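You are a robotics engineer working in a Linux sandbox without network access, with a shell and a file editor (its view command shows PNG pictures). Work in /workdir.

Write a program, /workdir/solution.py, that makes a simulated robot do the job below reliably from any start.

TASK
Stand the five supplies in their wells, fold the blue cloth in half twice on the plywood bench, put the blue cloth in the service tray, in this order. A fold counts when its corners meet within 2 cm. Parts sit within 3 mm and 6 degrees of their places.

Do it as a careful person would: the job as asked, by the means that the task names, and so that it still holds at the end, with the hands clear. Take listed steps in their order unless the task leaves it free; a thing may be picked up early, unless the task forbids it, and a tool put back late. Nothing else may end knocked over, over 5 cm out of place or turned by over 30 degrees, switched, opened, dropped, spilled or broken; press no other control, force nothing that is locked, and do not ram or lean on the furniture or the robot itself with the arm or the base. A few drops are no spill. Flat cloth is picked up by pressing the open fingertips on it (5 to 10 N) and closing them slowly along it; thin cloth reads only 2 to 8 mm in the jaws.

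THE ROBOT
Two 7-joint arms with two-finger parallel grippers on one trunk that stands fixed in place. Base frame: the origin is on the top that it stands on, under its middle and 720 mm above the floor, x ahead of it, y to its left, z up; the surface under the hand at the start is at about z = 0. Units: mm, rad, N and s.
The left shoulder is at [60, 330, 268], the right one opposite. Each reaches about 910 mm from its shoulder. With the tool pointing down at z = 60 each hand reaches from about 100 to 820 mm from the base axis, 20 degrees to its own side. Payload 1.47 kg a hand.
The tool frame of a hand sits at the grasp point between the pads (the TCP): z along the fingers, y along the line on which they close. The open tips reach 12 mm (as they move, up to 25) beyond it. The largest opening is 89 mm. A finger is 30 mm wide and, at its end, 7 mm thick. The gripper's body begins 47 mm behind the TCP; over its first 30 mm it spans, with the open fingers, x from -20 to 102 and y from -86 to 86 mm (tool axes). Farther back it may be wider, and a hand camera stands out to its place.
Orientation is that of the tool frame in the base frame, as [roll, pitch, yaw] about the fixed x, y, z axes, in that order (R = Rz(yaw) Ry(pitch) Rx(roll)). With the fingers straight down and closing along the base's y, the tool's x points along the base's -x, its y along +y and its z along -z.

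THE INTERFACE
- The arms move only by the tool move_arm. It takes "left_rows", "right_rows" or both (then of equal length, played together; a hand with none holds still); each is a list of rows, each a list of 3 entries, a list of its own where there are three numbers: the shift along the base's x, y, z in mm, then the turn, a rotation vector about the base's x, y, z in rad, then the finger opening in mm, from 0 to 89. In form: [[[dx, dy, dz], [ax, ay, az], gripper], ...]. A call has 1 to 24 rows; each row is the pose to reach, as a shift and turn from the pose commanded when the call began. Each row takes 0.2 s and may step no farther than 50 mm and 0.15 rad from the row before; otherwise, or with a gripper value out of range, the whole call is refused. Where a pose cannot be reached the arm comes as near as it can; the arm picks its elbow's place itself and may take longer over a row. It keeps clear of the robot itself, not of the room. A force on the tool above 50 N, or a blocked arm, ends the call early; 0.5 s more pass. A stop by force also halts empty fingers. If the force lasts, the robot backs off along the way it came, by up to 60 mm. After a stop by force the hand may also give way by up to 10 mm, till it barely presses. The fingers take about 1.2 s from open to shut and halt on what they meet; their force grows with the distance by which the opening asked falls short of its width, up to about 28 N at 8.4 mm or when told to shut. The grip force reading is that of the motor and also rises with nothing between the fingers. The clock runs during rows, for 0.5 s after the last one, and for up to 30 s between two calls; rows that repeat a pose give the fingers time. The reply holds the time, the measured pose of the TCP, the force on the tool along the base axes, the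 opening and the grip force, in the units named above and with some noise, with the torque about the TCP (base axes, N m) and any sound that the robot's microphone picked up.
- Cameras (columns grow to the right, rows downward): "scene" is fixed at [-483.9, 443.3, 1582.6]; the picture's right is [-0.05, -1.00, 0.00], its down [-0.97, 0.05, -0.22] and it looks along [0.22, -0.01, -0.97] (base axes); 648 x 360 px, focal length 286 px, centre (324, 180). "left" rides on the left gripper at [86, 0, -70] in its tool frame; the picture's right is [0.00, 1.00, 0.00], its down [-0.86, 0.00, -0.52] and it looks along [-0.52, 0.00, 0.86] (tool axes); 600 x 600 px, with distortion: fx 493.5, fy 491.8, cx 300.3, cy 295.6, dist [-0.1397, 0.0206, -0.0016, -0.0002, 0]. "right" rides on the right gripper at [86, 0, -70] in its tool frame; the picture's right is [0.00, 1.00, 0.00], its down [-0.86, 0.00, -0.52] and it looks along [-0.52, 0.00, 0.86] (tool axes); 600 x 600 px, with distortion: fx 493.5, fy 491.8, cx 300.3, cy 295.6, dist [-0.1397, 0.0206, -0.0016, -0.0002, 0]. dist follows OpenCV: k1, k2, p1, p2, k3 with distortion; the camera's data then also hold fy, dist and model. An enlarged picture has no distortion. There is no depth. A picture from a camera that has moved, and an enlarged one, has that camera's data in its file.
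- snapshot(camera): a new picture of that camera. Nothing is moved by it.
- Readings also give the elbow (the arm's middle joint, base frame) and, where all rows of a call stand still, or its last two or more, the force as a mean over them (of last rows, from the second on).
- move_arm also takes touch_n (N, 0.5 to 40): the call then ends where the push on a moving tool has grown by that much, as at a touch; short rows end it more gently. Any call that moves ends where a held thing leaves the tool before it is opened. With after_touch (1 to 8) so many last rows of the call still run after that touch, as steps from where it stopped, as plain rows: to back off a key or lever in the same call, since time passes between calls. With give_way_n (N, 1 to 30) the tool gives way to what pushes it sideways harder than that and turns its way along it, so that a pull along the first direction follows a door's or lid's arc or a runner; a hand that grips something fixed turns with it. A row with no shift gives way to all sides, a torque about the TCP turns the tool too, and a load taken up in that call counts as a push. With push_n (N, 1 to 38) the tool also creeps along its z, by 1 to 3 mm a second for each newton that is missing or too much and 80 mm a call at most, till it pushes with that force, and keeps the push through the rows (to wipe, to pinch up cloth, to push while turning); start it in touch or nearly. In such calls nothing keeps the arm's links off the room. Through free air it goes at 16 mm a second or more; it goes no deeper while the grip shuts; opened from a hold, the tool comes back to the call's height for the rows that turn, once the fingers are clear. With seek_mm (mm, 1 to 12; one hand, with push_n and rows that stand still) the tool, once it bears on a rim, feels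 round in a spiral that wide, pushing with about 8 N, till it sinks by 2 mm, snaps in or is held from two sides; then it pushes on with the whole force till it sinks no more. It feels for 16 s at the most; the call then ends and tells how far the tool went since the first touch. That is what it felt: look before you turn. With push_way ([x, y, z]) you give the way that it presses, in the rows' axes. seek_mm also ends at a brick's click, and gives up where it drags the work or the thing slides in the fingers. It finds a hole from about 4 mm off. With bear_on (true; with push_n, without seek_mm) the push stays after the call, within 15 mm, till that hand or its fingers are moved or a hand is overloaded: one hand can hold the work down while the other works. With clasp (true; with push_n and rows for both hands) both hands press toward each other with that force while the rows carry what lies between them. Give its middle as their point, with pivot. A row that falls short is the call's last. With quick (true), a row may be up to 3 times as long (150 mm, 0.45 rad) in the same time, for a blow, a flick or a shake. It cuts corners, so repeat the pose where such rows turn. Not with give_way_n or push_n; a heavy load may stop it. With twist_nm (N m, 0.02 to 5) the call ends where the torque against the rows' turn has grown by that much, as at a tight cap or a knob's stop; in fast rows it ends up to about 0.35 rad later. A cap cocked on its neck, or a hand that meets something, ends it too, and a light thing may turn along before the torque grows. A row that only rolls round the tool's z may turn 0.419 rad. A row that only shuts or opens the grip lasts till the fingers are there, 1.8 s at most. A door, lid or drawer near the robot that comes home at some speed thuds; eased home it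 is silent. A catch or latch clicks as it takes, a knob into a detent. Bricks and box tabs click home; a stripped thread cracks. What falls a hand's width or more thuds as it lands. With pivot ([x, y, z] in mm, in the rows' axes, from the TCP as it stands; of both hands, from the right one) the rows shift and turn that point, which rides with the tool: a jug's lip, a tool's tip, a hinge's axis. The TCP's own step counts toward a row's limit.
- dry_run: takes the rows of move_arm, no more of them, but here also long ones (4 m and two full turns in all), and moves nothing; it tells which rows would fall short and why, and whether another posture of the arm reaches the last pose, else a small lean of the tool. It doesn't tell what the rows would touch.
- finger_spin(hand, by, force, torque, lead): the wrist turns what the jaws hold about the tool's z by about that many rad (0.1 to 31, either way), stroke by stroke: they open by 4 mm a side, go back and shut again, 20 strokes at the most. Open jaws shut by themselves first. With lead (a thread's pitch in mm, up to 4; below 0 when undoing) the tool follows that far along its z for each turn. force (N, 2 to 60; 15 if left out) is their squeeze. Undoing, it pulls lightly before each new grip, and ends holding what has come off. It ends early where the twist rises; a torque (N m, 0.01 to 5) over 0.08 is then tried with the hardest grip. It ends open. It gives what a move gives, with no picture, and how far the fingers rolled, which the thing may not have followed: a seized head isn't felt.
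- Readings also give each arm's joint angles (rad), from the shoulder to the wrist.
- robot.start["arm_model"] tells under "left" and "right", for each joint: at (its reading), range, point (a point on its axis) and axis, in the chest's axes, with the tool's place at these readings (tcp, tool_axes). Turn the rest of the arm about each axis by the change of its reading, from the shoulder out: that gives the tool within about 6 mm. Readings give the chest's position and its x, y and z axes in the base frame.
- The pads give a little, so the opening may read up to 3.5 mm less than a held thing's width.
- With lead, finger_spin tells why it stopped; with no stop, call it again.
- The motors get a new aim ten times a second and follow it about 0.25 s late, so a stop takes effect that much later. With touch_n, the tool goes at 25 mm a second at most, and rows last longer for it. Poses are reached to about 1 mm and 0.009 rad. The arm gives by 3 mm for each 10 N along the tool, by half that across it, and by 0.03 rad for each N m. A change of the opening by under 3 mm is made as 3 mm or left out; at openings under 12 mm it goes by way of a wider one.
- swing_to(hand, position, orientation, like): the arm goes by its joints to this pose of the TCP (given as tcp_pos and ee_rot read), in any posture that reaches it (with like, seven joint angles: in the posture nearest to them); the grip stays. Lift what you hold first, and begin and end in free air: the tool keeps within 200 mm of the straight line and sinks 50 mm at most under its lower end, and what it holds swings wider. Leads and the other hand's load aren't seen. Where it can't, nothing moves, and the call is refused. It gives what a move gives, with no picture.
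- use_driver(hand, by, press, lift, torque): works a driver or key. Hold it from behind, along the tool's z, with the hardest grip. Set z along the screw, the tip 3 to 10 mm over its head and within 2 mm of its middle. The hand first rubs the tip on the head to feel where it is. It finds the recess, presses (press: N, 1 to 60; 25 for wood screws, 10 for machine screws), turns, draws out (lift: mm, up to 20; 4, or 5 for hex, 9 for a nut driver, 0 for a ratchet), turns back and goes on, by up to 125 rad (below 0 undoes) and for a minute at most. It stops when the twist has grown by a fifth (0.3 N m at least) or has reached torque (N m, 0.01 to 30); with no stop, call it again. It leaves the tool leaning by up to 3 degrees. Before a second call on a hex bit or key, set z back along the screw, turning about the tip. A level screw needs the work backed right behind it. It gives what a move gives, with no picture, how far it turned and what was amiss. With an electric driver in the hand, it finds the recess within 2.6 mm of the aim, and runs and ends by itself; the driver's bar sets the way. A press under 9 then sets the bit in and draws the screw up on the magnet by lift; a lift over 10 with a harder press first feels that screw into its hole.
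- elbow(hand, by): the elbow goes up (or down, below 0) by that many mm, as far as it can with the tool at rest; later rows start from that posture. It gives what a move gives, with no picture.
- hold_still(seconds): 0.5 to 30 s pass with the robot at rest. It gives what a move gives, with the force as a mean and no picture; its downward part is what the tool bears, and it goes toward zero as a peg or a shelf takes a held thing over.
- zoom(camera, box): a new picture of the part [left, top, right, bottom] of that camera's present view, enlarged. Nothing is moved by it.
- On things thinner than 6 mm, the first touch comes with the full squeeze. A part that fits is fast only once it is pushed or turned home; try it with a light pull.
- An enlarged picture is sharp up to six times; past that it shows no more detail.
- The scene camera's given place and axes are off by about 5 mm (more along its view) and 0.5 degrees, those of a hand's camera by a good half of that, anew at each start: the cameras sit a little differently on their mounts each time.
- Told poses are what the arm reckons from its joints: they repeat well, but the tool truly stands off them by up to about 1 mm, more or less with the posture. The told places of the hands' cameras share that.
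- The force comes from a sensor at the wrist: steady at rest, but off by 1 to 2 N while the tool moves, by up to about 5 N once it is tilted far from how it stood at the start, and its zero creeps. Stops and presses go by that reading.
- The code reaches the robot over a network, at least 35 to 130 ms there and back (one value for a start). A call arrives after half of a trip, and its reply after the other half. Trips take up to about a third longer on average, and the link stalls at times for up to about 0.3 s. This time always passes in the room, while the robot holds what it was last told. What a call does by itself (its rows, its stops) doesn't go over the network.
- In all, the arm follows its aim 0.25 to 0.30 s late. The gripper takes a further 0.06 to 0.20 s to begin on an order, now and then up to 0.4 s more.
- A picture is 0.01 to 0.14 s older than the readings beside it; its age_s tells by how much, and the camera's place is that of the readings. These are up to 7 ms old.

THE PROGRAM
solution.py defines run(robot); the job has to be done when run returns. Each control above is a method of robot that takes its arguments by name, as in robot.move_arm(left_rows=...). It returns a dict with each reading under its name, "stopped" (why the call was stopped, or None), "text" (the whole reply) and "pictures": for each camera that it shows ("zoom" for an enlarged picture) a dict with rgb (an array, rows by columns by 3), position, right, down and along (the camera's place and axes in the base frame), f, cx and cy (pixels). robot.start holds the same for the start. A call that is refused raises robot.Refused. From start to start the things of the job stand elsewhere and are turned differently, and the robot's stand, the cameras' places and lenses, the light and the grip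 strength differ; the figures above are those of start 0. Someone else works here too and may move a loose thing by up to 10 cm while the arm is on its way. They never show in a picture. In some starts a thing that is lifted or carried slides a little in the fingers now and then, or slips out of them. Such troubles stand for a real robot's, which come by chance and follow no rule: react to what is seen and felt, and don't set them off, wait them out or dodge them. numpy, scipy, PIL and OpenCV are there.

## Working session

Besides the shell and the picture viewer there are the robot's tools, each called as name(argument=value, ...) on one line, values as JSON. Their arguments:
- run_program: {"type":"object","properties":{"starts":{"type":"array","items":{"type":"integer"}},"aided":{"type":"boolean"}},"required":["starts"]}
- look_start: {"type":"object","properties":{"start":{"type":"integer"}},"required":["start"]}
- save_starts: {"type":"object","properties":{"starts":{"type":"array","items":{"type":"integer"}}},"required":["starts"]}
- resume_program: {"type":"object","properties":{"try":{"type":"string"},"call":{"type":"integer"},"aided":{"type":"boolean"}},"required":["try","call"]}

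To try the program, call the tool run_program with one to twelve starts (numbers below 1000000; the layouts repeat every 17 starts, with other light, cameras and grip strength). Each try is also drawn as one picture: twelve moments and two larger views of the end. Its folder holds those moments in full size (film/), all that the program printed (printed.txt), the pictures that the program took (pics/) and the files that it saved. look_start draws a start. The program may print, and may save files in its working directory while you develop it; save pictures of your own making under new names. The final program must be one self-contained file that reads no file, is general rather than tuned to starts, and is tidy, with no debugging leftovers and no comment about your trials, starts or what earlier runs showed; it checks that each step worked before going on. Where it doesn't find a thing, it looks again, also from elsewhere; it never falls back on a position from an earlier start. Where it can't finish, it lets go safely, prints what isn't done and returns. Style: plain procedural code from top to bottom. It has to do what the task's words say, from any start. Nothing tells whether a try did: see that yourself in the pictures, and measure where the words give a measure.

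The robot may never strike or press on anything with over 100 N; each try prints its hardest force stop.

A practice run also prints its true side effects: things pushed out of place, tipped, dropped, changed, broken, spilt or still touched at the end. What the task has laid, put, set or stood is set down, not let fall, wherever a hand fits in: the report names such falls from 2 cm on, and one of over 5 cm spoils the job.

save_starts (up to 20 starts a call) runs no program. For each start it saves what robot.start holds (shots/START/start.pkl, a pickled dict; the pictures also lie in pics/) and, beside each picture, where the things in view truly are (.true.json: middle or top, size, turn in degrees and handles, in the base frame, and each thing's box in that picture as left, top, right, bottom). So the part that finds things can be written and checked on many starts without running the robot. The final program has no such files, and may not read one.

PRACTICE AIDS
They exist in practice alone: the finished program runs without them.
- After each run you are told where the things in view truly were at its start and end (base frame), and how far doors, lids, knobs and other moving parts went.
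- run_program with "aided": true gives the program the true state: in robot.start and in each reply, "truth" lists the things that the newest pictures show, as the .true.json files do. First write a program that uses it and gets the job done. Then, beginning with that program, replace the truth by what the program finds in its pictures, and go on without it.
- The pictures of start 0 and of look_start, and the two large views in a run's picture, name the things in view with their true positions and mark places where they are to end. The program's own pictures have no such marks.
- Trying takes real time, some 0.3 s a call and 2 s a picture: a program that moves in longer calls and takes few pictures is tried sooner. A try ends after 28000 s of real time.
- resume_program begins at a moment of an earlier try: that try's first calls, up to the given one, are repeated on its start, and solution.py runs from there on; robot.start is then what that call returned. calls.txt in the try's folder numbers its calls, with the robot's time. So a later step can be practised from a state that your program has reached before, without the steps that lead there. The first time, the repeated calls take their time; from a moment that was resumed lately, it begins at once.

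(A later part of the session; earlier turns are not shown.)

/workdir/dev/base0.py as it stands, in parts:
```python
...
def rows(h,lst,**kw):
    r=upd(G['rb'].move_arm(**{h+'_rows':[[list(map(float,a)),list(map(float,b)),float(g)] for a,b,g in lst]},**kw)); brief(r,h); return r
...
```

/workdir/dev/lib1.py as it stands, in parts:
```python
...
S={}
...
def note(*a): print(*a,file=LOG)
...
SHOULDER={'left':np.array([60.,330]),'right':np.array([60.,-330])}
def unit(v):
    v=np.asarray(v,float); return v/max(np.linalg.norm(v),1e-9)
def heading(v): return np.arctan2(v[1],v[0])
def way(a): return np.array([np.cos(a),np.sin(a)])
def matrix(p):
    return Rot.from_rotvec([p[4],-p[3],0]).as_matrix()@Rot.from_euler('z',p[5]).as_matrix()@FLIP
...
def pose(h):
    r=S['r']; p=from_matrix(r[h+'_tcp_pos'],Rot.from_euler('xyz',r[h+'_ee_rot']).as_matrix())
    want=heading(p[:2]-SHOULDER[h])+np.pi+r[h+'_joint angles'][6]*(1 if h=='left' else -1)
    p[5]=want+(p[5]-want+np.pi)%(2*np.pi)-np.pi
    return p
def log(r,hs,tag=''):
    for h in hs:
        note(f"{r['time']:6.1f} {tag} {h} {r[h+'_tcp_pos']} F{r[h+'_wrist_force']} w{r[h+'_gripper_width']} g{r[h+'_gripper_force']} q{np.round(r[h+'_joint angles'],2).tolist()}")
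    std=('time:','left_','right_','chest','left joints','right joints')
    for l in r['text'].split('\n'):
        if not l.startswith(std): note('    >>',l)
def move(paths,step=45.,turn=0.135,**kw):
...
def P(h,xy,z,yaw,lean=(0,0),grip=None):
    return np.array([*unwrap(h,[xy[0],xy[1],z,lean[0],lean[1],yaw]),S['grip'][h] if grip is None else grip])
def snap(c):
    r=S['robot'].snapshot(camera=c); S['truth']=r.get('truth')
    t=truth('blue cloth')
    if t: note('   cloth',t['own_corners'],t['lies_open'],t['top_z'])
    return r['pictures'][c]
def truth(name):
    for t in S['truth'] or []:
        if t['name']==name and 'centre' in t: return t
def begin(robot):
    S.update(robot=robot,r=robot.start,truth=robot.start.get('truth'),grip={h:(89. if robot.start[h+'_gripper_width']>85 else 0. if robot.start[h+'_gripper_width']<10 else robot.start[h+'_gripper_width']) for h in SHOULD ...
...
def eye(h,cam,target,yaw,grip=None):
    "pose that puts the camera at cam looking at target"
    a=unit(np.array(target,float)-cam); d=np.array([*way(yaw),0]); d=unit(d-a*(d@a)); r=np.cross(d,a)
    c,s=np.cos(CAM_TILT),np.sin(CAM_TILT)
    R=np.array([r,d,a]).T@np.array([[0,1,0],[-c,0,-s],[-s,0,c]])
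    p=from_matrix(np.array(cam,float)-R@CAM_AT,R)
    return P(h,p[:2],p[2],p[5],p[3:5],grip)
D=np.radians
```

View /tmp/m.png

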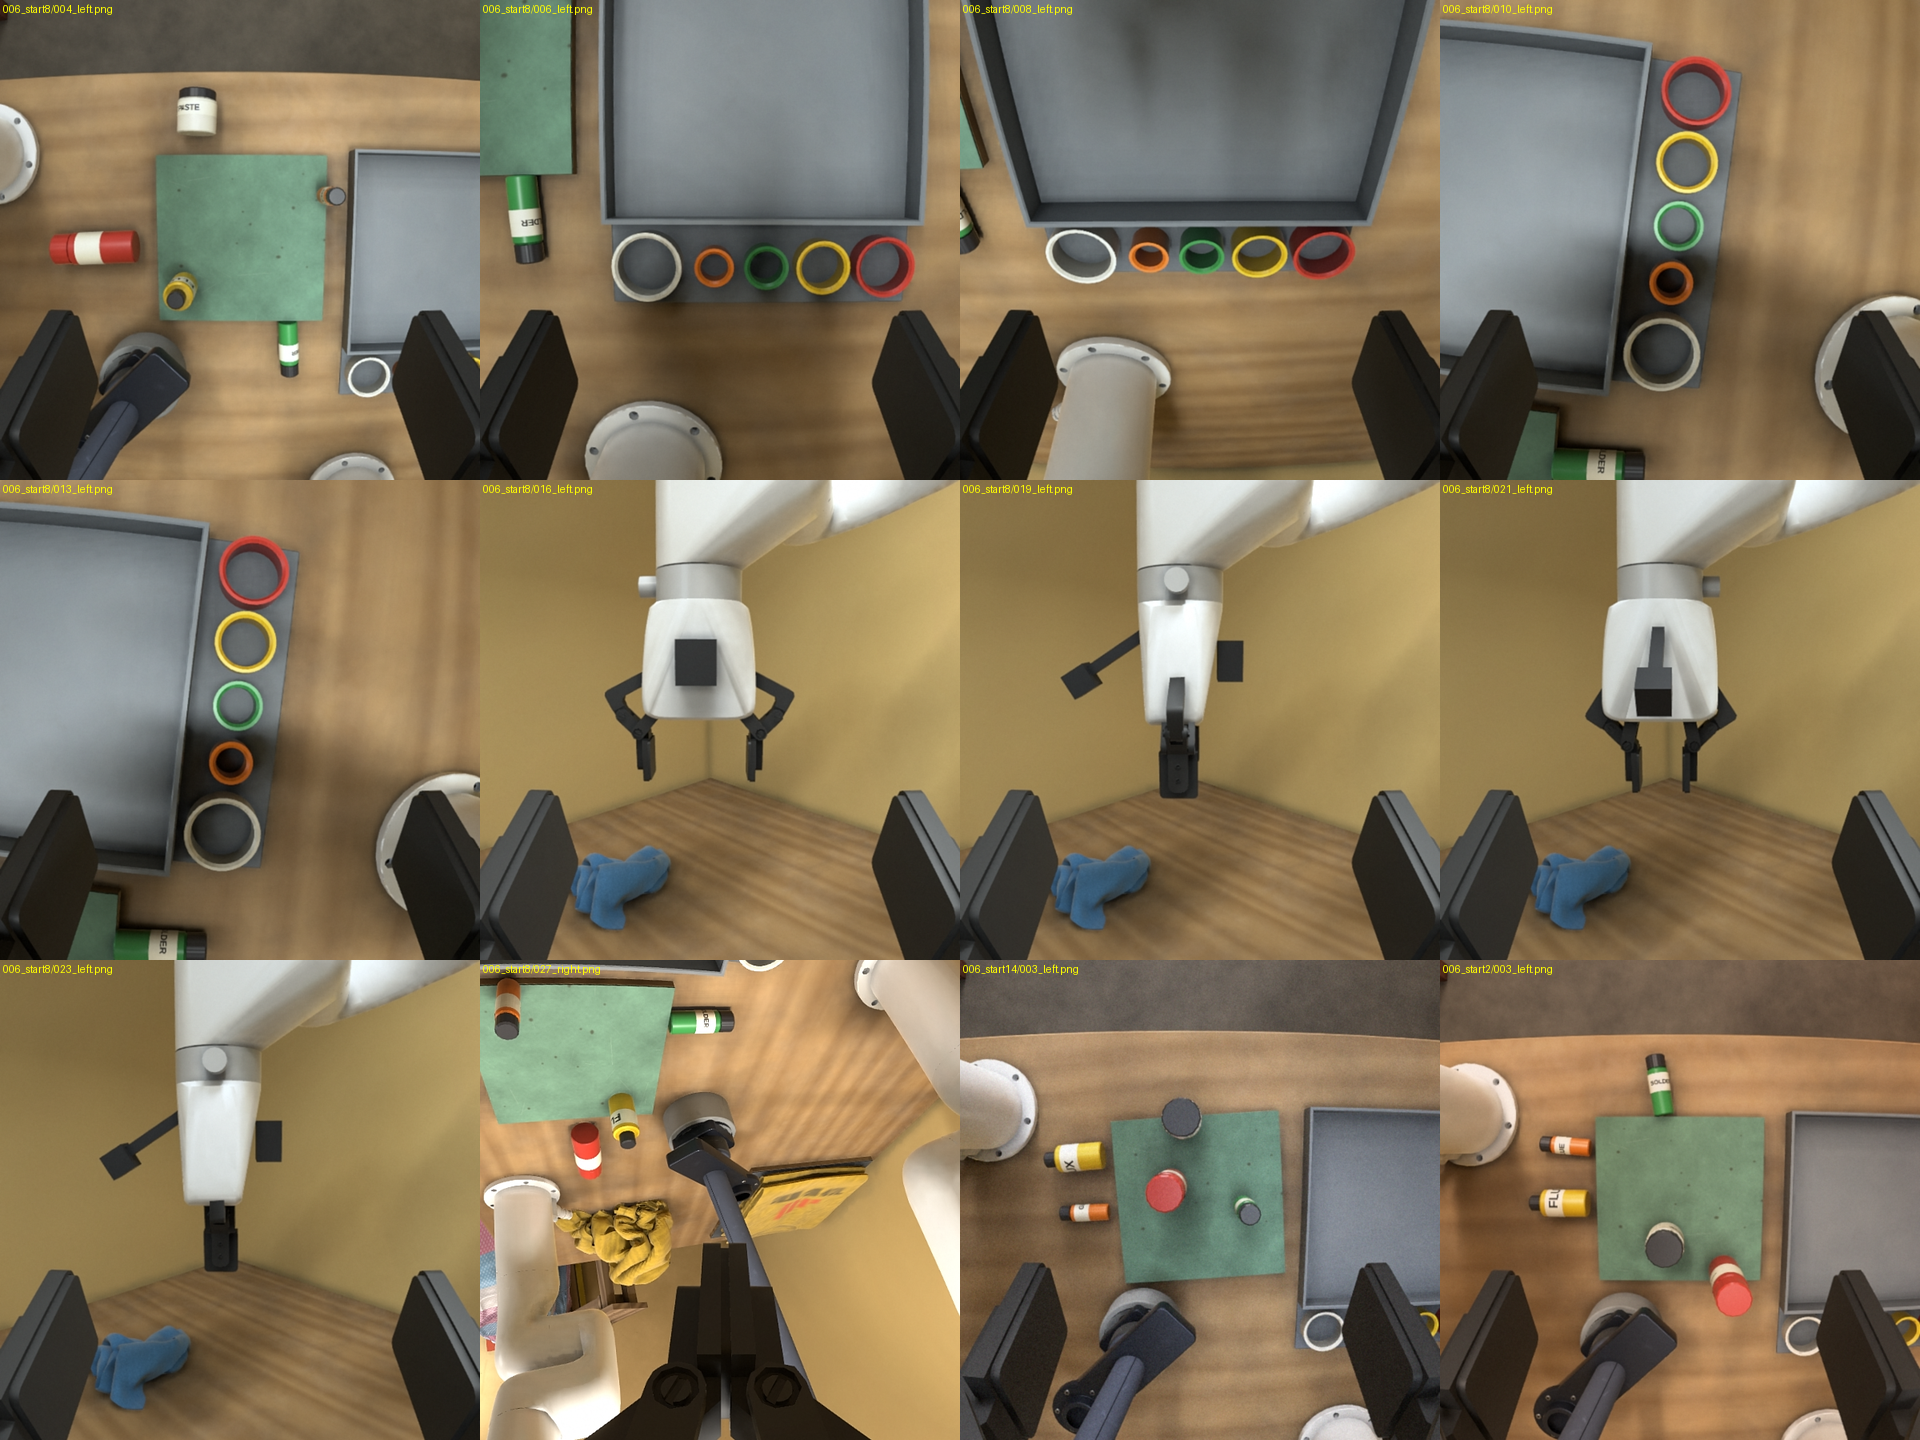

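```bash
cd /workdir; cat > dev/lib2.py <<'E'
U=way(D(-45));V=way(D(45))
def xy(u,v): return U*u+V*v
def uv(p): return np.array([np.asarray(p)[...,:2]@U,np.asarray(p)[...,:2]@V]).T
def project(pic,pts):
    d=np.asarray(pts,float)-pic['position']; z=d@pic['along']
    z=np.where(z>1,z,np.nan); x=d@pic['right']/z; y=d@pic['down']/z
    k1,k2,p1,p2,k3=pic.get('dist',np.zeros(5)); r2=x*x+y*y
    s=np.where(r2<1.3,1+r2*(k1+r2*(k2+r2*k3)),np.nan)
    return np.stack([pic['cx']+pic['f']*(x*s+2*p1*x*y+p2*(r2+2*x*x)),pic['cy']+pic.get('fy',pic['f'])*(y*s+p1*(r2+2*y*y)+2*p2*x*y)],-1)
U0,V0,NU,NV=400,-350,760,760
def topview(pic,z=2.):
    uu,vv=np.meshgrid(U0+np.arange(NU),V0+np.arange(NV))
    pts=np.dstack([uu*U[0]+vv*V[0],uu*U[1]+vv*V[1],np.full(uu.shape,z)])
    px=np.nan_to_num(project(pic,pts),nan=-9).astype(np.float32)
    return cv2.remap(np.ascontiguousarray(pic['rgb']),px[...,0],px[...,1],cv2.INTER_LINEAR)
def cloth_mask(top):
    f=cv2.GaussianBlur(top.astype(np.float32),(0,0),1.0)
    r,g,b=f[...,0],f[...,1],f[...,2]
    blue=(b-r)/(b+r+12); 
    m=((blue>0.08)&(g>r*1.08)&(b>25)).astype(np.uint8)
    m[:,:int(S['edge']-U0+4)]=0
    m=cv2.morphologyEx(m,cv2.MORPH_CLOSE,np.ones((7,7),np.uint8))
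    n,lab=cv2.connectedComponents(m)
    if n<2: return None
    k=1+np.argmax(np.bincount(lab[blue>0.25],minlength=n)[1:])
    c=max(cv2.findContours((lab==k).astype(np.uint8),cv2.RETR_EXTERNAL,cv2.CHAIN_APPROX_NONE)[0],key=len)
    m=np.zeros_like(m); cv2.drawContours(m,[c],-1,1,-1)
    return m,c[:,0]
def tips(m,c,rad=28):
    yy,xx=np.mgrid[-rad:rad+1,-rad:rad+1].astype(np.float32); disc=(xx*xx+yy*yy<=rad*rad).astype(np.float32)
    f=m.astype(np.float32)
    cov,mx,my=[cv2.filter2D(f,-1,k,borderType=cv2.BORDER_CONSTANT)[c[:,1],c[:,0]] for k in (disc/disc.sum(),disc*xx,disc*yy)]
    out=[]
    for i in np.argsort(cov):
        if cov[i]>0.43: break
        p=c[i]+[U0,V0]
        if all(np.linalg.norm(p-q[0])>25 for q in out): out.append((p.astype(float),unit([mx[i],my[i]]),float(cov[i])))
    return out
def wrist_dist(h,p):
    z=matrix(p)[:,2]; d=p[:3]-247*z-np.array([*SHOULDER[h],268]); a=unit(np.array([*(p[:2]-SHOULDER[h]),0]))
    n=unit(np.cross(np.cross(z,a),z)) if z[2]<-0.05 else np.array([0,0,1.])
    return np.linalg.norm(d-76*n)
def R(h,q,z,yaw,grip=None,along=None,least=0,far=622):
    "pose at bench point q with the least lean that reaches it"
    p=xy(*q); along=unit(p-SHOULDER[h]) if along is None else along
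    for a in np.arange(least,80,2.5):
        w=P(h,p,z,yaw,along*D(a),grip)
        if wrist_dist(h,w)<far: break
    return w
def tipz(w):
    a=np.linalg.norm(w[3:5]); return 24.5*np.cos(a)+10*np.sin(a)
def pinch_pose(h,q,across,grip=40,least=0):
    "tips at bench point q, closing along bench direction across"
    p=xy(*q); c=xy(*across); side=np.array([-c[1],c[0]])
    if side@(p-SHOULDER[h])<0: side=-side
    w=R(h,q,25,heading(-side),grip,side,least,630)
    a=np.linalg.norm(w[3:5]); w[2]=tipz(w); w[:2]-=side*(24.5*np.sin(a)-min(10,a*60)*np.cos(a))
    return w
def up(w,dz,grip=None):
    w=w.copy(); w[2]+=dz
    if grip is not None: w[6]=grip
    return w
def fast(paths): return move(paths,step=120,turn=0.38,quick=True)
def raw(rows,**kw):
    r=S['r']=S['robot'].move_arm(**{h+'_rows':[[[float(x) for x in a],[0.,0.,0.],float(g)] for a,g in v] for h,v in rows.items()},**kw)
    for h,v in rows.items(): S['grip'][h]=v[-1][1]
    log(r,rows,'raw'); return r
def pinch(ws,hover=60):
    fast({h:[up(w,hover)] for h,w in ws.items()})
    move({h:[up(w,7)] for h,w in ws.items()},step=20)
    g=next(iter(ws.values()))[6]
    r=raw({h:[((0,0,0),x) for x in [g,g,g,*np.linspace(g,0,7)[1:],0]] for h in ws},push_n=6)
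    return r
def look(name,cq=(700,120)):
    c=xy(*cq); fast({'right':[eye('right',np.array([*c,560]),[*c,0],heading(-U),89)]})
    pic=snap('right'); top=topview(pic); res=cloth_mask(top)
    S['n']=S.get('n',0)+1
    t=truth('blue cloth'); tp=tips(*res) if res else []
    pickle.dump(dict(pic=pic,truth=t,edge=S['edge'],left=pose('left')),open(f"L{S['n']:02d}_{name}.pkl",'wb'))
    im=np.ascontiguousarray(top[...,::-1]).copy()
    if res: cv2.drawContours(im,[res[1][:,None]],-1,(255,255,255),1)
    for p,d,c in tp: cv2.circle(im,tuple(int(x) for x in p-[U0,V0]),5,(0,255,255),1)
    if t:
        for k in t['own_corners']: cv2.circle(im,tuple(int(x) for x in uv(np.array(k))-[U0,V0]),4,(0,0,255),-1)
    cv2.imwrite(f"L{S['n']:02d}_{name}.png",im[::-1])
    note('look',name,'area',res[0].sum() if res else None,[(p.tolist(),round(c,2)) for p,d,c in tp])
    return res,tp
E
cat > dev/exp.py <<'E'
def release(h,rise=120):
    w=np.array([*pose(h),40]); move({h:[w,w,w]}); move({h:[up(w,rise)]})
def run(robot):
    begin(robot)
    tray=uv(np.array(truth('service tray')['centre'])); S['edge']=tray[0]+122
    UL=max(S['edge']+70,520); VF=tray[1]+190
    YL=heading(-U)
    parkL=P('left',xy(200,380),330,YL,U*D(20),40)
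    fast({'left':[parkL],'right':[P('right',(480,-450),330,D(90))]})
    res,tp=look('heap',(780,60))
    base=uv(SHOULDER['right'])
    p,d,c=min([t for t in tp if np.linalg.norm(t[0]-base)<690],key=lambda t:t[2])
    note('pick',p,d,c)
    w=pinch_pose('right',p+d*14,d); pinch({'right':w},90)
    yaw=w[5]
    move({'right':[up(w,150,0),R('right',(UL+40,VF),465,yaw,0)]})
    move({'right':[R('right',(UL+30,VF),440,yaw,0),R('right',(UL+40,VF-440),40,yaw,0),R('right',(UL+40,VF-460),30,yaw,0)]},step=35)
    held=uv(pose('right'))
    release('right')
    res,tp=look('trail',(UL+110,100))
    p,d,c=max(tp,key=lambda t:np.linalg.norm(t[0]-held))
    note('pick',p,d,c,np.linalg.norm(p-held))
    parkR=P('right',xy(800,-300),330,heading(-U),U*D(20),89)
    fast({'right':[parkR]})
    w=pinch_pose('left',p+d*14,(0,1),least=15); pinch({'left':w},90)
    move({'left':[up(w,150,0),R('left',(UL+10,150),440,YL,0,least=60),R('left',(UL+10,VF-420),450,YL,0,least=60)]})
    end=pinch_pose('left',(UL,VF),(0,1),0,20)
    move({'left':[R('left',(UL+10,VF-420),420,YL,0,least=60),R('left',(UL,VF-20),45,YL,0,along=U,least=25),up(end,6)]},step=35)
    A=np.array([UL,VF])
    for it in range(3):
        res,tp=look('cone%d'%it,(UL+140,120))
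        area=res[0].sum()
        if area>84000: break
        cand=[t for t in tp if 240<np.linalg.norm(t[0]-A)<325]
        if not cand: break
        p,d,c=min(cand,key=lambda t:t[2]+abs(np.linalg.norm(t[0]-A)-275)/400)
        q=p+d*14; dist=np.linalg.norm(q-A)
        note('pick',p,d,c,dist)
        w=pinch_pose('right',q,d); pinch({'right':w},90)
        # turn the pair about the left hand while lifting
        a0=heading(q-A); yaw=w[5]; yr=P('right',xy(UL+280,100),0,YL)[5]
        Ls=[];Rs=[]
        for s,z in ((0,100),(0.33,220),(0.66,330),(1,350)):
            l=A+np.array([0,-150*s]); r=l+way(a0*(1-s))*(dist-15)
            Ls.append(R('left',l,z,YL,0,along=U,least=20+z/10)); Rs.append(R('right',r,z,yaw+(yr-yaw)*s,0))
        move({'left':Ls,'right':Rs})
        def pair(v,z,g=0): return {'left':R('left',(UL,v),z,YL,0,along=U,least=20+z/10),'right':R('right',(UL+dist+g,v),z,yr,0)}
        ps=[pair(VF-330,350),pair(VF-330,315),pair(VF-25,45),pair(VF,32)]
        move({h:[p[h] for p in ps[:1]] for h in ps[0]})
        robot.snapshot(camera='scene')
        move({h:[p[h] for p in ps[1:]] for h in ps[0]},step=35)
        release('right')
    release('left'); fast({'left':[parkL]})
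    look('end',(UL+140,120))
    print(truth('blue cloth')['lies_open'])
E
cat dev/lib1.py dev/lib2.py dev/exp.py > solution.py
```

```text
(no output)
```

run_program(starts=[0,1,2,3,8,15], aided=true)

```text
start 0: the program ran to its end; ended at 136 s after 56 calls; force stops 0; side effects: none; picture: runs/007_start0/film.png
truly, at the start (base frame, mm): contact spray can middle [162.0, -55.0, 62.0], turned 104.0 degrees; flux bottle middle [249.0, 13.0, 47.0], turned -58.0 degrees; solder tube middle [131.0, 18.0, 47.0], turned -116.0 degrees; paste jar middle [175.0, 136.0, 36.0], turned -151.0 degrees; blue cloth middle [616.0, -557.0, 20.0], its own corners [[680.0, -662.0, 4.0], [686.0, -559.0, 2.0], [576.0, -476.0, 1.0], [577.0, -641.0, 5.0]], 24% lying open; plywood bench top [134.0, -219.0, 0.0], turned 135.0 degrees; service tray top [370.0, -153.0, 4.0], turned 135.0 degrees; service tray middle [346.0, -177.0, 15.0], turned 135.0 degrees; supplies mat middle [203.0, 25.0, 6.0], turned 136.0 degrees
truly, at the end (base frame, mm): contact spray can middle [162.0, -55.0, 62.0], turned 104.0 degrees; flux bottle middle [249.0, 13.0, 47.0], turned -58.0 degrees; solder tube middle [131.0, 18.0, 47.0], turned -116.0 degrees; paste jar middle [175.0, 136.0, 36.0], turned -151.0 degrees; blue cloth middle [689.0, -354.0, 6.0], its own corners [[564.0, -335.0, 4.0], [625.0, -172.0, 2.0], [798.0, -417.0, 19.0], [698.0, -533.0, 32.0]], 57% lying open; plywood bench top [134.0, -219.0, 0.0], turned 135.0 degrees; service tray top [370.0, -153.0, 4.0], turned 135.0 degrees; supplies mat middle [203.0, 25.0, 6.0], turned 136.0 degrees
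0.57

start 1: the program crashed; ended at 4 s after 3 calls; force stops 0; side effects: none; picture: runs/007_start1/film.png
truly, at the start (base frame, mm): contact spray can middle [99.0, 173.0, 62.0], turned 23.0 degrees; flux bottle middle [139.0, 110.0, 47.0], turned 151.0 degrees; glue tube middle [10.0, 170.0, 10.0], turned 43.0 degrees; paste jar middle [194.0, 144.0, 36.0], turned -33.0 degrees; blue cloth middle [483.0, -496.0, 21.0], its own corners [[532.0, -598.0, 8.0], [554.0, -506.0, 1.0], [461.0, -427.0, 1.0], [420.0, -587.0, 9.0]], 22% lying open; plywood bench top [64.0, -148.0, 0.0], turned 135.0 degrees; service tray top [300.0, -82.0, 4.0], turned 135.0 degrees; service tray middle [276.0, -106.0, 15.0], turned 135.0 degrees; supplies mat middle [134.0, 106.0, 6.0], turned 135.0 degrees
truly, at the end (base frame, mm): contact spray can middle [99.0, 173.0, 62.0], turned 23.0 degrees; flux bottle middle [139.0, 110.0, 47.0], turned 151.0 degrees; glue tube middle [10.0, 170.0, 10.0], turned 43.0 degrees; paste jar middle [194.0, 144.0, 36.0], turned -33.0 degrees; blue cloth middle [483.0, -496.0, 21.0], its own corners [[532.0, -598.0, 8.0], [554.0, -506.0, 1.0], [461.0, -427.0, 1.0], [420.0, -587.0, 9.0]], 22% lying open; plywood bench top [64.0, -148.0, 0.0], turned 135.0 degrees; service tray top [300.0, -82.0, 4.0], turned 135.0 degrees; service tray middle [276.0, -106.0, 15.0], turned 135.0 degrees; supplies mat middle [134.0, 106.0, 6.0], turned 135.0 degrees
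Traceback (most recent call last):
  File "solution.py", line 175, in run
    p,d,c=min([t for t in tp if np.linalg.norm(t[0]-base)<690],key=lambda t:t[2])
          ~~~^^^^^^^^^^^^^^^^^^^^^^^^^^^^^^^^^^^^^^^^^^^^^^^^^^^^^^^^^^^^^^^^^^^^
ValueError: min() iterable argument is empty

start 2: the program ran to its end; ended at 128 s after 56 calls; force stops 1, the hardest at 50 N; side effects: none; picture: runs/007_start2/film.png
truly, at the start (base frame, mm): contact spray can middle [147.0, -28.0, 62.0], turned -109.0 degrees; flux bottle middle [65.0, 171.0, 16.0], turned 45.0 degrees; solder tube middle [249.0, 184.0, 12.0], turned -36.0 degrees; glue tube middle [120.0, 214.0, 10.0], turned 40.0 degrees; paste jar middle [124.0, 49.0, 36.0], turned 52.0 degrees; blue cloth middle [532.0, -486.0, 24.0], its own corners [[607.0, -559.0, 3.0], [600.0, -480.0, 1.0], [505.0, -403.0, 2.0], [486.0, -577.0, 1.0]], 19% lying open; plywood bench top [99.0, -184.0, 0.0], turned 135.0 degrees; service tray top [335.0, -117.0, 4.0], turned 135.0 degrees; service tray middle [311.0, -141.0, 15.0], turned 135.0 degrees; supplies mat middle [170.0, 71.0, 6.0], turned 135.0 degrees
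truly, at the end (base frame, mm): contact spray can middle [147.0, -28.0, 62.0], turned -109.0 degrees; flux bottle middle [65.0, 171.0, 16.0], turned 45.0 degrees; solder tube middle [249.0, 184.0, 12.0], turned -36.0 degrees; glue tube middle [120.0, 214.0, 10.0], turned 40.0 degrees; paste jar middle [124.0, 49.0, 36.0], turned 52.0 degrees; blue cloth middle [645.0, -330.0, 9.0], its own corners [[836.0, -415.0, 2.0], [539.0, -405.0, 1.0], [562.0, -133.0, 1.0], [620.0, -408.0, 9.0]], 42% lying open; plywood bench top [99.0, -184.0, 0.0], turned 135.0 degrees; service tray top [335.0, -117.0, 4.0], turned 135.0 degrees; supplies mat middle [170.0, 71.0, 6.0], turned 135.0 degrees; service tray middle [311.0, -141.0, 15.0], turned 135.0 degrees
0.42

start 3: the program ran to its end; ended at 133 s after 56 calls; force stops 0; side effects: none; picture: runs/007_start3/film.png
truly, at the start (base frame, mm): contact spray can middle [182.0, -20.0, 62.0], turned 41.0 degrees; flux bottle middle [325.0, 113.0, 16.0], turned 134.0 degrees; paste jar middle [181.0, 157.0, 36.0], turned 10.0 degrees; blue cloth middle [650.0, -525.0, 22.0], its own corners [[656.0, -648.0, 17.0], [724.0, -587.0, 17.0], [642.0, -451.0, 2.0], [537.0, -532.0, 1.0]], 21% lying open; plywood bench top [134.0, -219.0, 0.0], turned 135.0 degrees; service tray top [370.0, -153.0, 4.0], turned 135.0 degrees; service tray middle [346.0, -177.0, 15.0], turned 135.0 degrees; supplies mat middle [184.0, 44.0, 6.0], turned 134.0 degrees
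truly, at the end (base frame, mm): contact spray can middle [182.0, -20.0, 62.0], turned 41.0 degrees; flux bottle middle [325.0, 113.0, 16.0], turned 134.0 degrees; paste jar middle [181.0, 157.0, 36.0], turned 10.0 degrees; blue cloth middle [674.0, -317.0, 9.0], its own corners [[756.0, -496.0, 9.0], [471.0, -336.0, 1.0], [562.0, -194.0, 1.0], [812.0, -381.0, 9.0]], 56% lying open; plywood bench top [134.0, -219.0, 0.0], turned 135.0 degrees; service tray top [370.0, -153.0, 4.0], turned 135.0 degrees; supplies mat middle [184.0, 44.0, 6.0], turned 134.0 degrees
0.56

start 8: the program ran to its end; ended at 86 s after 36 calls; force stops 0; side effects: none; picture: runs/007_start8/film.png
truly, at the start (base frame, mm): contact spray can middle [76.0, 152.0, 19.0], turned -132.0 degrees; flux bottle middle [118.0, 45.0, 47.0], turned 135.0 degrees; solder tube middle [151.0, -103.0, 12.0], turned 139.0 degrees; glue tube middle [312.0, 3.0, 42.0], turned -110.0 degrees; paste jar middle [273.0, 175.0, 22.0], turned -47.0 degrees; blue cloth middle [590.0, -598.0, 21.0], its own corners [[658.0, -687.0, 8.0], [667.0, -590.0, 1.0], [561.0, -501.0, 1.0], [540.0, -690.0, 1.0]], 20% lying open; plywood bench top [134.0, -219.0, 0.0], turned 135.0 degrees; service tray top [370.0, -153.0, 4.0], turned 135.0 degrees; service tray middle [346.0, -177.0, 15.0], turned 135.0 degrees; supplies mat middle [205.0, 35.0, 6.0], turned 135.0 degrees
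truly, at the end (base frame, mm): contact spray can middle [76.0, 152.0, 19.0], turned -132.0 degrees; flux bottle middle [118.0, 45.0, 47.0], turned 135.0 degrees; glue tube middle [312.0, 3.0, 42.0], turned -110.0 degrees; paste jar middle [273.0, 175.0, 22.0], turned -47.0 degrees; blue cloth middle [616.0, -374.0, 3.0], its own corners [[823.0, -394.0, 9.0], [611.0, -556.0, 32.0], [421.0, -336.0, 1.0], [618.0, -173.0, 2.0]], 81% lying open; plywood bench top [134.0, -219.0, 0.0], turned 135.0 degrees; service tray top [370.0, -153.0, 4.0], turned 135.0 degrees; supplies mat middle [205.0, 35.0, 6.0], turned 135.0 degrees
0.81

start 15: the program ran to its end; ended at 130 s after 58 calls; force stops 1, the hardest at 50 N; side effects: none; picture: runs/007_start15/film.png
truly, at the start (base frame, mm): contact spray can middle [216.0, 65.0, 62.0], turned -113.0 degrees; flux bottle middle [114.0, 159.0, 47.0], turned 14.0 degrees; solder tube middle [125.0, 67.0, 47.0], turned 105.0 degrees; glue tube middle [171.0, 123.0, 42.0], turned 141.0 degrees; paste jar middle [237.0, 149.0, 36.0], turned 62.0 degrees; blue cloth middle [558.0, -431.0, 22.0], its own corners [[617.0, -528.0, 10.0], [620.0, -424.0, 1.0], [548.0, -343.0, 1.0], [523.0, -533.0, 2.0]], 20% lying open; plywood bench top [134.0, -149.0, 0.0], turned 135.0 degrees; service tray top [371.0, -82.0, 4.0], turned 135.0 degrees; service tray middle [346.0, -106.0, 15.0], turned 135.0 degrees; supplies mat middle [197.0, 119.0, 6.0], turned 135.0 degrees
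truly, at the end (base frame, mm): contact spray can middle [216.0, 65.0, 62.0], turned -113.0 degrees; flux bottle middle [114.0, 159.0, 47.0], turned 14.0 degrees; solder tube middle [125.0, 67.0, 47.0], turned 105.0 degrees; glue tube middle [171.0, 123.0, 42.0], turned 141.0 degrees; paste jar middle [237.0, 149.0, 36.0], turned 62.0 degrees; blue cloth middle [506.0, -277.0, 9.0], its own corners [[583.0, -423.0, 3.0], [406.0, -254.0, 3.0], [648.0, -146.0, 1.0], [428.0, -267.0, 1.0]], 39% lying open; plywood bench top [134.0, -149.0, 0.0], turned 135.0 degrees; service tray top [371.0, -82.0, 4.0], turned 135.0 degrees; supplies mat middle [197.0, 119.0, 6.0], turned 135.0 degrees; service tray middle [347.0, -106.0, 15.0], turned 135.0 degrees
0.39
```

```bash
cd /workdir; grep -h -E ">>|pick" runs/007_start*/log.txt | cut -c1-200; ls runs/007_start0
```

```text
pick [862. -45.] [-0.89332029  0.44942058] 0.2307378649711609
pick [545. 239.] [ 0.49006212 -0.87168751] 0.38075825572013855 393.2845556494075
pick [509.  25.] [0.7495514  0.66194615] 0.4170403480529785 278.46883438541454
pick [846. 344.] [-0.69535216 -0.71866917] 0.333061546087265 275.5340682912679
    >> right hand out of reach, approached as far as the arm can: row 4 (row 4: the arm is stretched; short by 7.0 mm and 0.017 rad)
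    >> right hand out of reach, approached as far as the arm can: row 1 (row 1: the arm is stretched; short by 18.0 mm and 0.017 rad)
pick [638.  15.] [-0.89197008  0.45209443] 0.2576436996459961 295.12720727326496
pick [808.  65.] [-0.98873775  0.14965848] 0.19853240251541138
pick [457. 324.] [ 0.69641502 -0.71763927] 0.29718711972236633 437.4416399374034
pick [445.  44.] [0.92661149 0.37602015] 0.17448022961616516 316.577371478117
    >> stops so far: 1, the hardest at 50 N
    >> stopped in row 5 (right hand): the force on the tool passed its limit at 50 N (the readings are from after the stop); the commanded pose is now the measured one
    >> stops so far: 1, the hardest at 50 N
    >> stops so far: 1, the hardest at 50 N
    >> left hand out of reach, approached as far as the arm can: row 5 (row 5: the arm would meet the other arm; short by 7.0 mm and 0.0 rad)
    >> stops so far: 1, the hardest at 50 N
    >> stops so far: 1, the hardest at 50 N
    >> stops so far: 1, the hardest at 50 N
    >> stops so far: 1, the hardest at 50 N
    >> stops so far: 1, the hardest at 50 N
pick [545.  46.] [-0.30307979  0.95296518] 0.31920096278190613 301.0804705202507
    >> stops so far: 1, the hardest at 50 N
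    >> stops so far: 1, the hardest at 50 N
    >> stops so far: 1, the hardest at 50 N
    >> stops so far: 1, the hardest at 50 N
    >> stops so far: 1, the hardest at 50 N
    >> stops so far: 1, the hardest at 50 N
    >> stops so far: 1, the hardest at 50 N
    >> stops so far: 1, the hardest at 50 N
    >> stops so far: 1, the hardest at 50 N
pick [827. 374.] [-0.66682241 -0.74521666] 0.30248674750328064 297.6895301193061
    >> right hand out of reach, approached as far as the arm can: row 4 (row 4: the arm is stretched; short by 8.0 mm and 0.017 rad)
    >> stops so far: 1, the hardest at 50 N
    >> right hand out of reach, approached as far as the arm can: row 1 (row 1: the arm is stretched; short by 17.0 mm and 0.017 rad)
    >> stops so far: 1, the hardest at 50 N
    >> stops so far: 1, the hardest at 50 N
    >> stops so far: 1, the hardest at 50 N
    >> stops so far: 1, the hardest at 50 N
    >> stops so far: 1, the hardest at 50 N
    >> stops so far: 1, the hardest at 50 N
    >> stops so far: 1, the hardest at 50 N
    >> stops so far: 1, the hardest at 50 N
    >> stops so far: 1, the hardest at 50 N
    >> stops so far: 1, the hardest at 50 N
    >> stops so far: 1, the hardest at 50 N
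pick [820.  36.] [-0.96228992 -0.27202594] 0.17733387649059296
pick [547. 209.] [ 0.11270427 -0.99362858] 0.2898491621017456 359.537272531192
pick [447.  -5.] [0.84622438 0.53282671] 0.3094170391559601 313.76561308865695
    >> stops so far: 1, the hardest at 50 N
    >> stopped in row 5 (right hand): the force on the tool passed its limit at 50 N (the readings are from after the stop); the commanded pose is now the measured one
    >> stops so far: 1, the hardest at 50 N
    >> stops so far: 1, the hardest at 50 N
    >> stops so far: 1, the hardest at 50 N
    >> stops so far: 1, the hardest at 50 N
    >> stops so far: 1, the hardest at 50 N
    >> stops so far: 1, the hardest at 50 N
    >> stops so far: 1, the hardest at 50 N
pick [501.   4.] [-0.2464529   0.96915477] 0.3061557114124298 293.49987939305197
    >> stops so far: 1, the hardest at 50 N
    >> stops so far: 1, the hardest at 50 N
    >> stops so far: 1, the hardest at 50 N
    >> stops so far: 1, the hardest at 50 N
    >> stops so far: 1, the hardest at 50 N
    >> stops so far: 1, the hardest at 50 N
    >> stops so far: 1, the hardest at 50 N
    >> stops so far: 1, the hardest at 50 N
    >> stops so far: 1, the hardest at 50 N
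pick [838. 305.] [-0.01381163 -0.99990461] 0.2005707323551178 318.3864953983954
    >> stops so far: 1, the hardest at 50 N
    >> stops so far: 1, the hardest at 50 N
    >> stops so far: 1, the hardest at 50 N
    >> stops so far: 1, the hardest at 50 N
    >> stops so far: 1, the hardest at 50 N
    >> stops so far: 1, the hardest at 50 N
    >> stops so far: 1, the hardest at 50 N
    >> stops so far: 1, the hardest at 50 N
    >> stops so far: 1, the hardest at 50 N
    >> stops so far: 1, the hardest at 50 N
    >> stops so far: 1, the hardest at 50 N
    >> stops so far: 1, the hardest at 50 N
pick [919.  15.] [-0.84586913  0.53339049] 0.17162658274173737
pick [608. 223.] [-0.15530224 -0.987867  ] 0.3603750467300415 374.0256339530584
pick [519.  37.] [0.83180024 0.55507509] 0.3069710433483124 266.5588893168713
pick [856. 280.] [-0.76338629  0.64594224] 0.24826742708683014 284.23293528631154
pick [855. 311.] [-0.98429064  0.17655577] 0.24337545037269592 279.4312981181437
pick [910.  58.] [-0.81780836 -0.57549064] 0.22095392644405365
pick [572. 200.] [ 0.08598352 -0.99629656] 0.3041174113750458 351.96998512934096
pick [631.  22.] [0.56495924 0.82511881] 0.28291887044906616 286.51584266206015
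L01_heap.pkl
L01_heap.png
L02_trail.pkl
L02_trail.png
L03_cone0.pkl
L03_cone0.png
L04_cone1.pkl
L04_cone1.png
L05_cone2.pkl
L05_cone2.png
L06_end.pkl
L06_end.png
calls.txt
film
film.png
log.txt
pics
printed.txt
solution.py
```

```bash
cd /workdir; cat > dev/grid.py <<'E'
import sys,glob
from PIL import Image,ImageDraw
# grid.py size crop run-dirs... : one row per run of its L*.png
sz=int(sys.argv[1]); dirs=sys.argv[2:]
F=[sorted(glob.glob(d+'/L*.png')) for d in dirs]
n=max(len(f) for f in F)
W=Image.new('RGB',(sz*n,sz*len(F)))
for j,fs in enumerate(F):
    for i,f in enumerate(fs):
        im=Image.open(f).convert('RGB').crop((0,0,620,620)).resize((sz,sz),Image.LANCZOS)
        ImageDraw.Draw(im).text((3,3),f.split('/')[-2][4:]+' '+f.split('/')[-1][:-4],fill=(255,255,0))
        W.paste(im,(i*sz,j*sz))
W.save('/tmp/m.png')
E
python3 dev/grid.py 310 runs/007_start{0,1,2,3,8,15}
```

```text
(no output)
```

View /tmp/m.png

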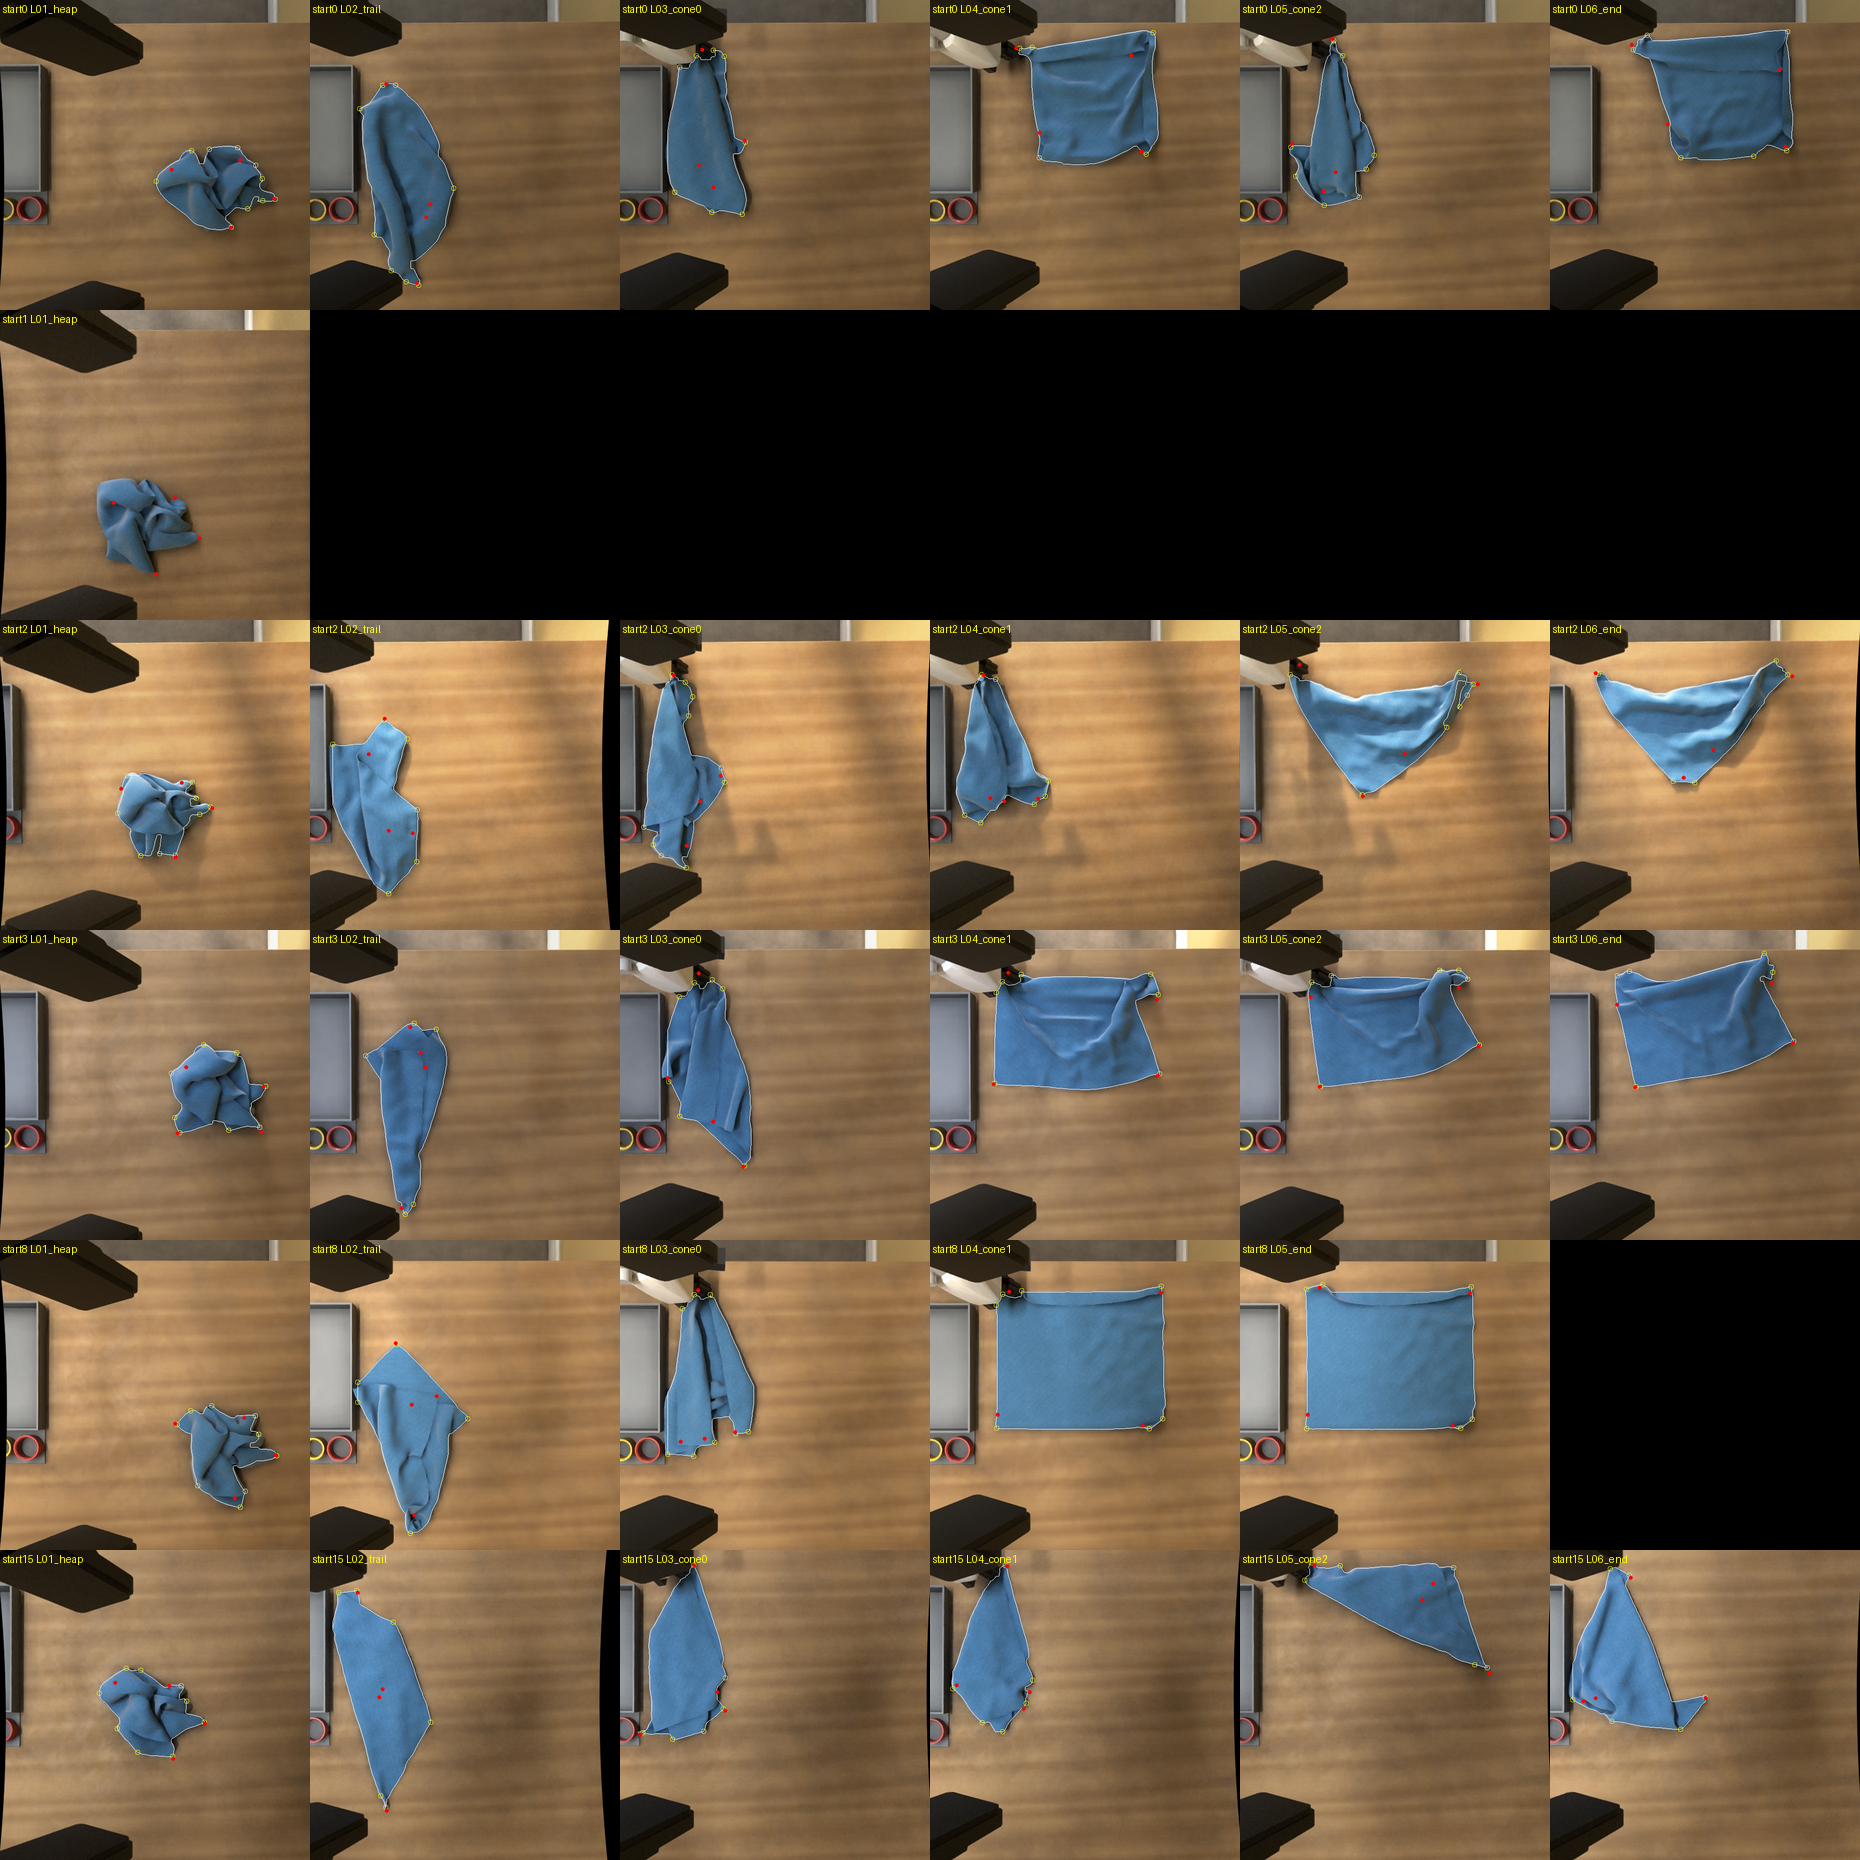

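```bash
cd /workdir; python3 - <<'E'
s=open('dev/lib1.py').read()
s=s.replace("'right joints')","'right joints','stops so far')")
open('dev/lib1.py','w').write(s)
s=open('dev/lib2.py').read()
a=s.index('def cloth_mask'); b=s.index('def tips')
s=s[:a]+'''def cloth_mask(top):
    f=cv2.GaussianBlur(top.astype(np.float32),(0,0),0.8)
    r,g,b=f[...,0],f[...,1],f[...,2]
    blue=(b-r)/(b+r+12)
    core=((blue>0.1)&(g>r*1.1)&(b>25)).astype(np.uint8)
    core[:,:int(S['edge']-U0+2)]=0
    core=cv2.morphologyEx(core,cv2.MORPH_OPEN,np.ones((3,3),np.uint8))
    disc=lambda n: cv2.getStructuringElement(cv2.MORPH_ELLIPSE,(n,n))
    m=(cv2.dilate(core,disc(5))|cv2.morphologyEx(core,cv2.MORPH_CLOSE,disc(25)))&(blue>-0.1)
    n,lab=cv2.connectedComponents(m)
    if n<2: return None
    k=1+np.argmax(np.bincount(lab.ravel(),(core*blue**2).ravel(),minlength=n)[1:])
    c=max(cv2.findContours((lab==k).astype(np.uint8),cv2.RETR_EXTERNAL,cv2.CHAIN_APPROX_NONE)[0],key=len)
    m=np.zeros_like(m); cv2.drawContours(m,[c],-1,1,-1)
    return m,c[:,0]
'''+s[b:]
s=s.replace("np.array([*c,560])","np.array([*c,590])")
s+='''def release(*hs,rise=120):
    w={h:np.array([*pose(h),40]) for h in hs}; move({h:[w[h]]*3 for h in hs}); move({h:[up(w[h],rise)] for h in hs})
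'''
open('dev/lib2.py','w').write(s)
E
cat > dev/exp.py <<'E'
def run(robot):
    begin(robot)
    tray=uv(np.array(truth('service tray')['centre'])); S['edge']=tray[0]+122
    UL=max(S['edge']+70,530); VF=min(tray[1]+210,335)
    YL=heading(-U)
    parkL=P('left',xy(200,380),330,YL,U*D(20),40)
    fast({'left':[parkL],'right':[P('right',(480,-450),330,D(90))]})
    res,tp=look('heap',(760,60))
    base=uv(SHOULDER['right']); A=np.array([UL,VF])
    p,d,c=min([t for t in tp if np.linalg.norm(t[0]-base)<690],key=lambda t:t[2])
    for it in range(3):
        note('pick',p,d,c)
        w=pinch_pose('right',p+d*8,d); pinch({'right':w},90)
        yaw=w[5]
        move({'right':[up(w,200,0),R('right',(UL+130,VF-490),505,yaw,0)]})
        move({'right':[R('right',(UL+5,VF-15),40,yaw,0),R('right',A,30,yaw,0)]},step=40)
        release('right')
        res,tp=look('cone',(UL+110,100))
        p,d,c=max(tp,key=lambda t:np.linalg.norm(t[0]-A))
        a,ad,ac=min(tp,key=lambda t:np.linalg.norm(t[0]-A)+t[2]*100)
        note('length',np.linalg.norm(p-a))
        if np.linalg.norm(p-a)>425: break
    fast({'right':[P('right',xy(780,0),330,YL,(0,0),40)]})
    w=pinch_pose('left',a+ad*10,(0,1),least=15); pinch({'left':w},90)
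    A=a+ad*10
    for it in range(3):
        cand=[t for t in tp if 280<np.linalg.norm(t[0]-A)<365 and t[0][0]>S['edge']+35 and t[0][1]<VF-100]
        if not cand: break
        p,d,c=min(cand,key=lambda t:t[2]+abs(np.linalg.norm(t[0]-A)-315)/300)
        q=p+d*8; dist=np.linalg.norm(q-A)-15
        note('pick',p,d,c,dist)
        w=pinch_pose('right',q,d); pinch({'right':w},90)
        a0=heading(q-A); yaw=w[5]; yr=P('right',xy(UL+280,100),0,YL)[5]
        Ls=[];Rs=[]
        for s,z in ((0,100),(0.33,240),(0.66,360),(1,410)):
            l=A+(np.array([UL,150])-A)*s; r=l+way(a0*(1-s))*(dist-25)
            Ls.append(R('left',l,z,YL,0,along=U,least=20+z/10)); Rs.append(R('right',r,z,yaw+(yr-yaw)*s,0))
        move({'left':Ls,'right':Rs})
        move({'right':[R('right',(UL+min(dist+40,370),150),410,yr,0)]},step=10,touch_n=2.5)
        got=uv(pose('right'))[0]-uv(pose('left'))[0]; note('stretch',dist,got); dist=got-8
        def pair(v,z,g=0): return {'left':R('left',(UL,v),z,YL,0,along=U,least=20+z/10),'right':R('right',(UL+dist+g,v),z,yr,0)}
        ps=[pair(VF-380,405),pair(VF-190,220),pair(VF-15,42),pair(VF,32)]
        move({h:[p[h] for p in ps[:1]] for h in ps[0]})
        move({h:[p[h] for p in ps[1:]] for h in ps[0]},step=40)
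        release('right'); A=np.array([UL+8,VF])
        res,tp=look('pair%d'%it,(UL+140,120))
        if res[0].sum()>95000: break
    release('left'); fast({'left':[parkL]})
    look('end',(UL+140,120))
    print(truth('blue cloth')['lies_open'])
E
cat dev/lib1.py dev/lib2.py dev/exp.py > solution.py
```

```text
(no output)
```

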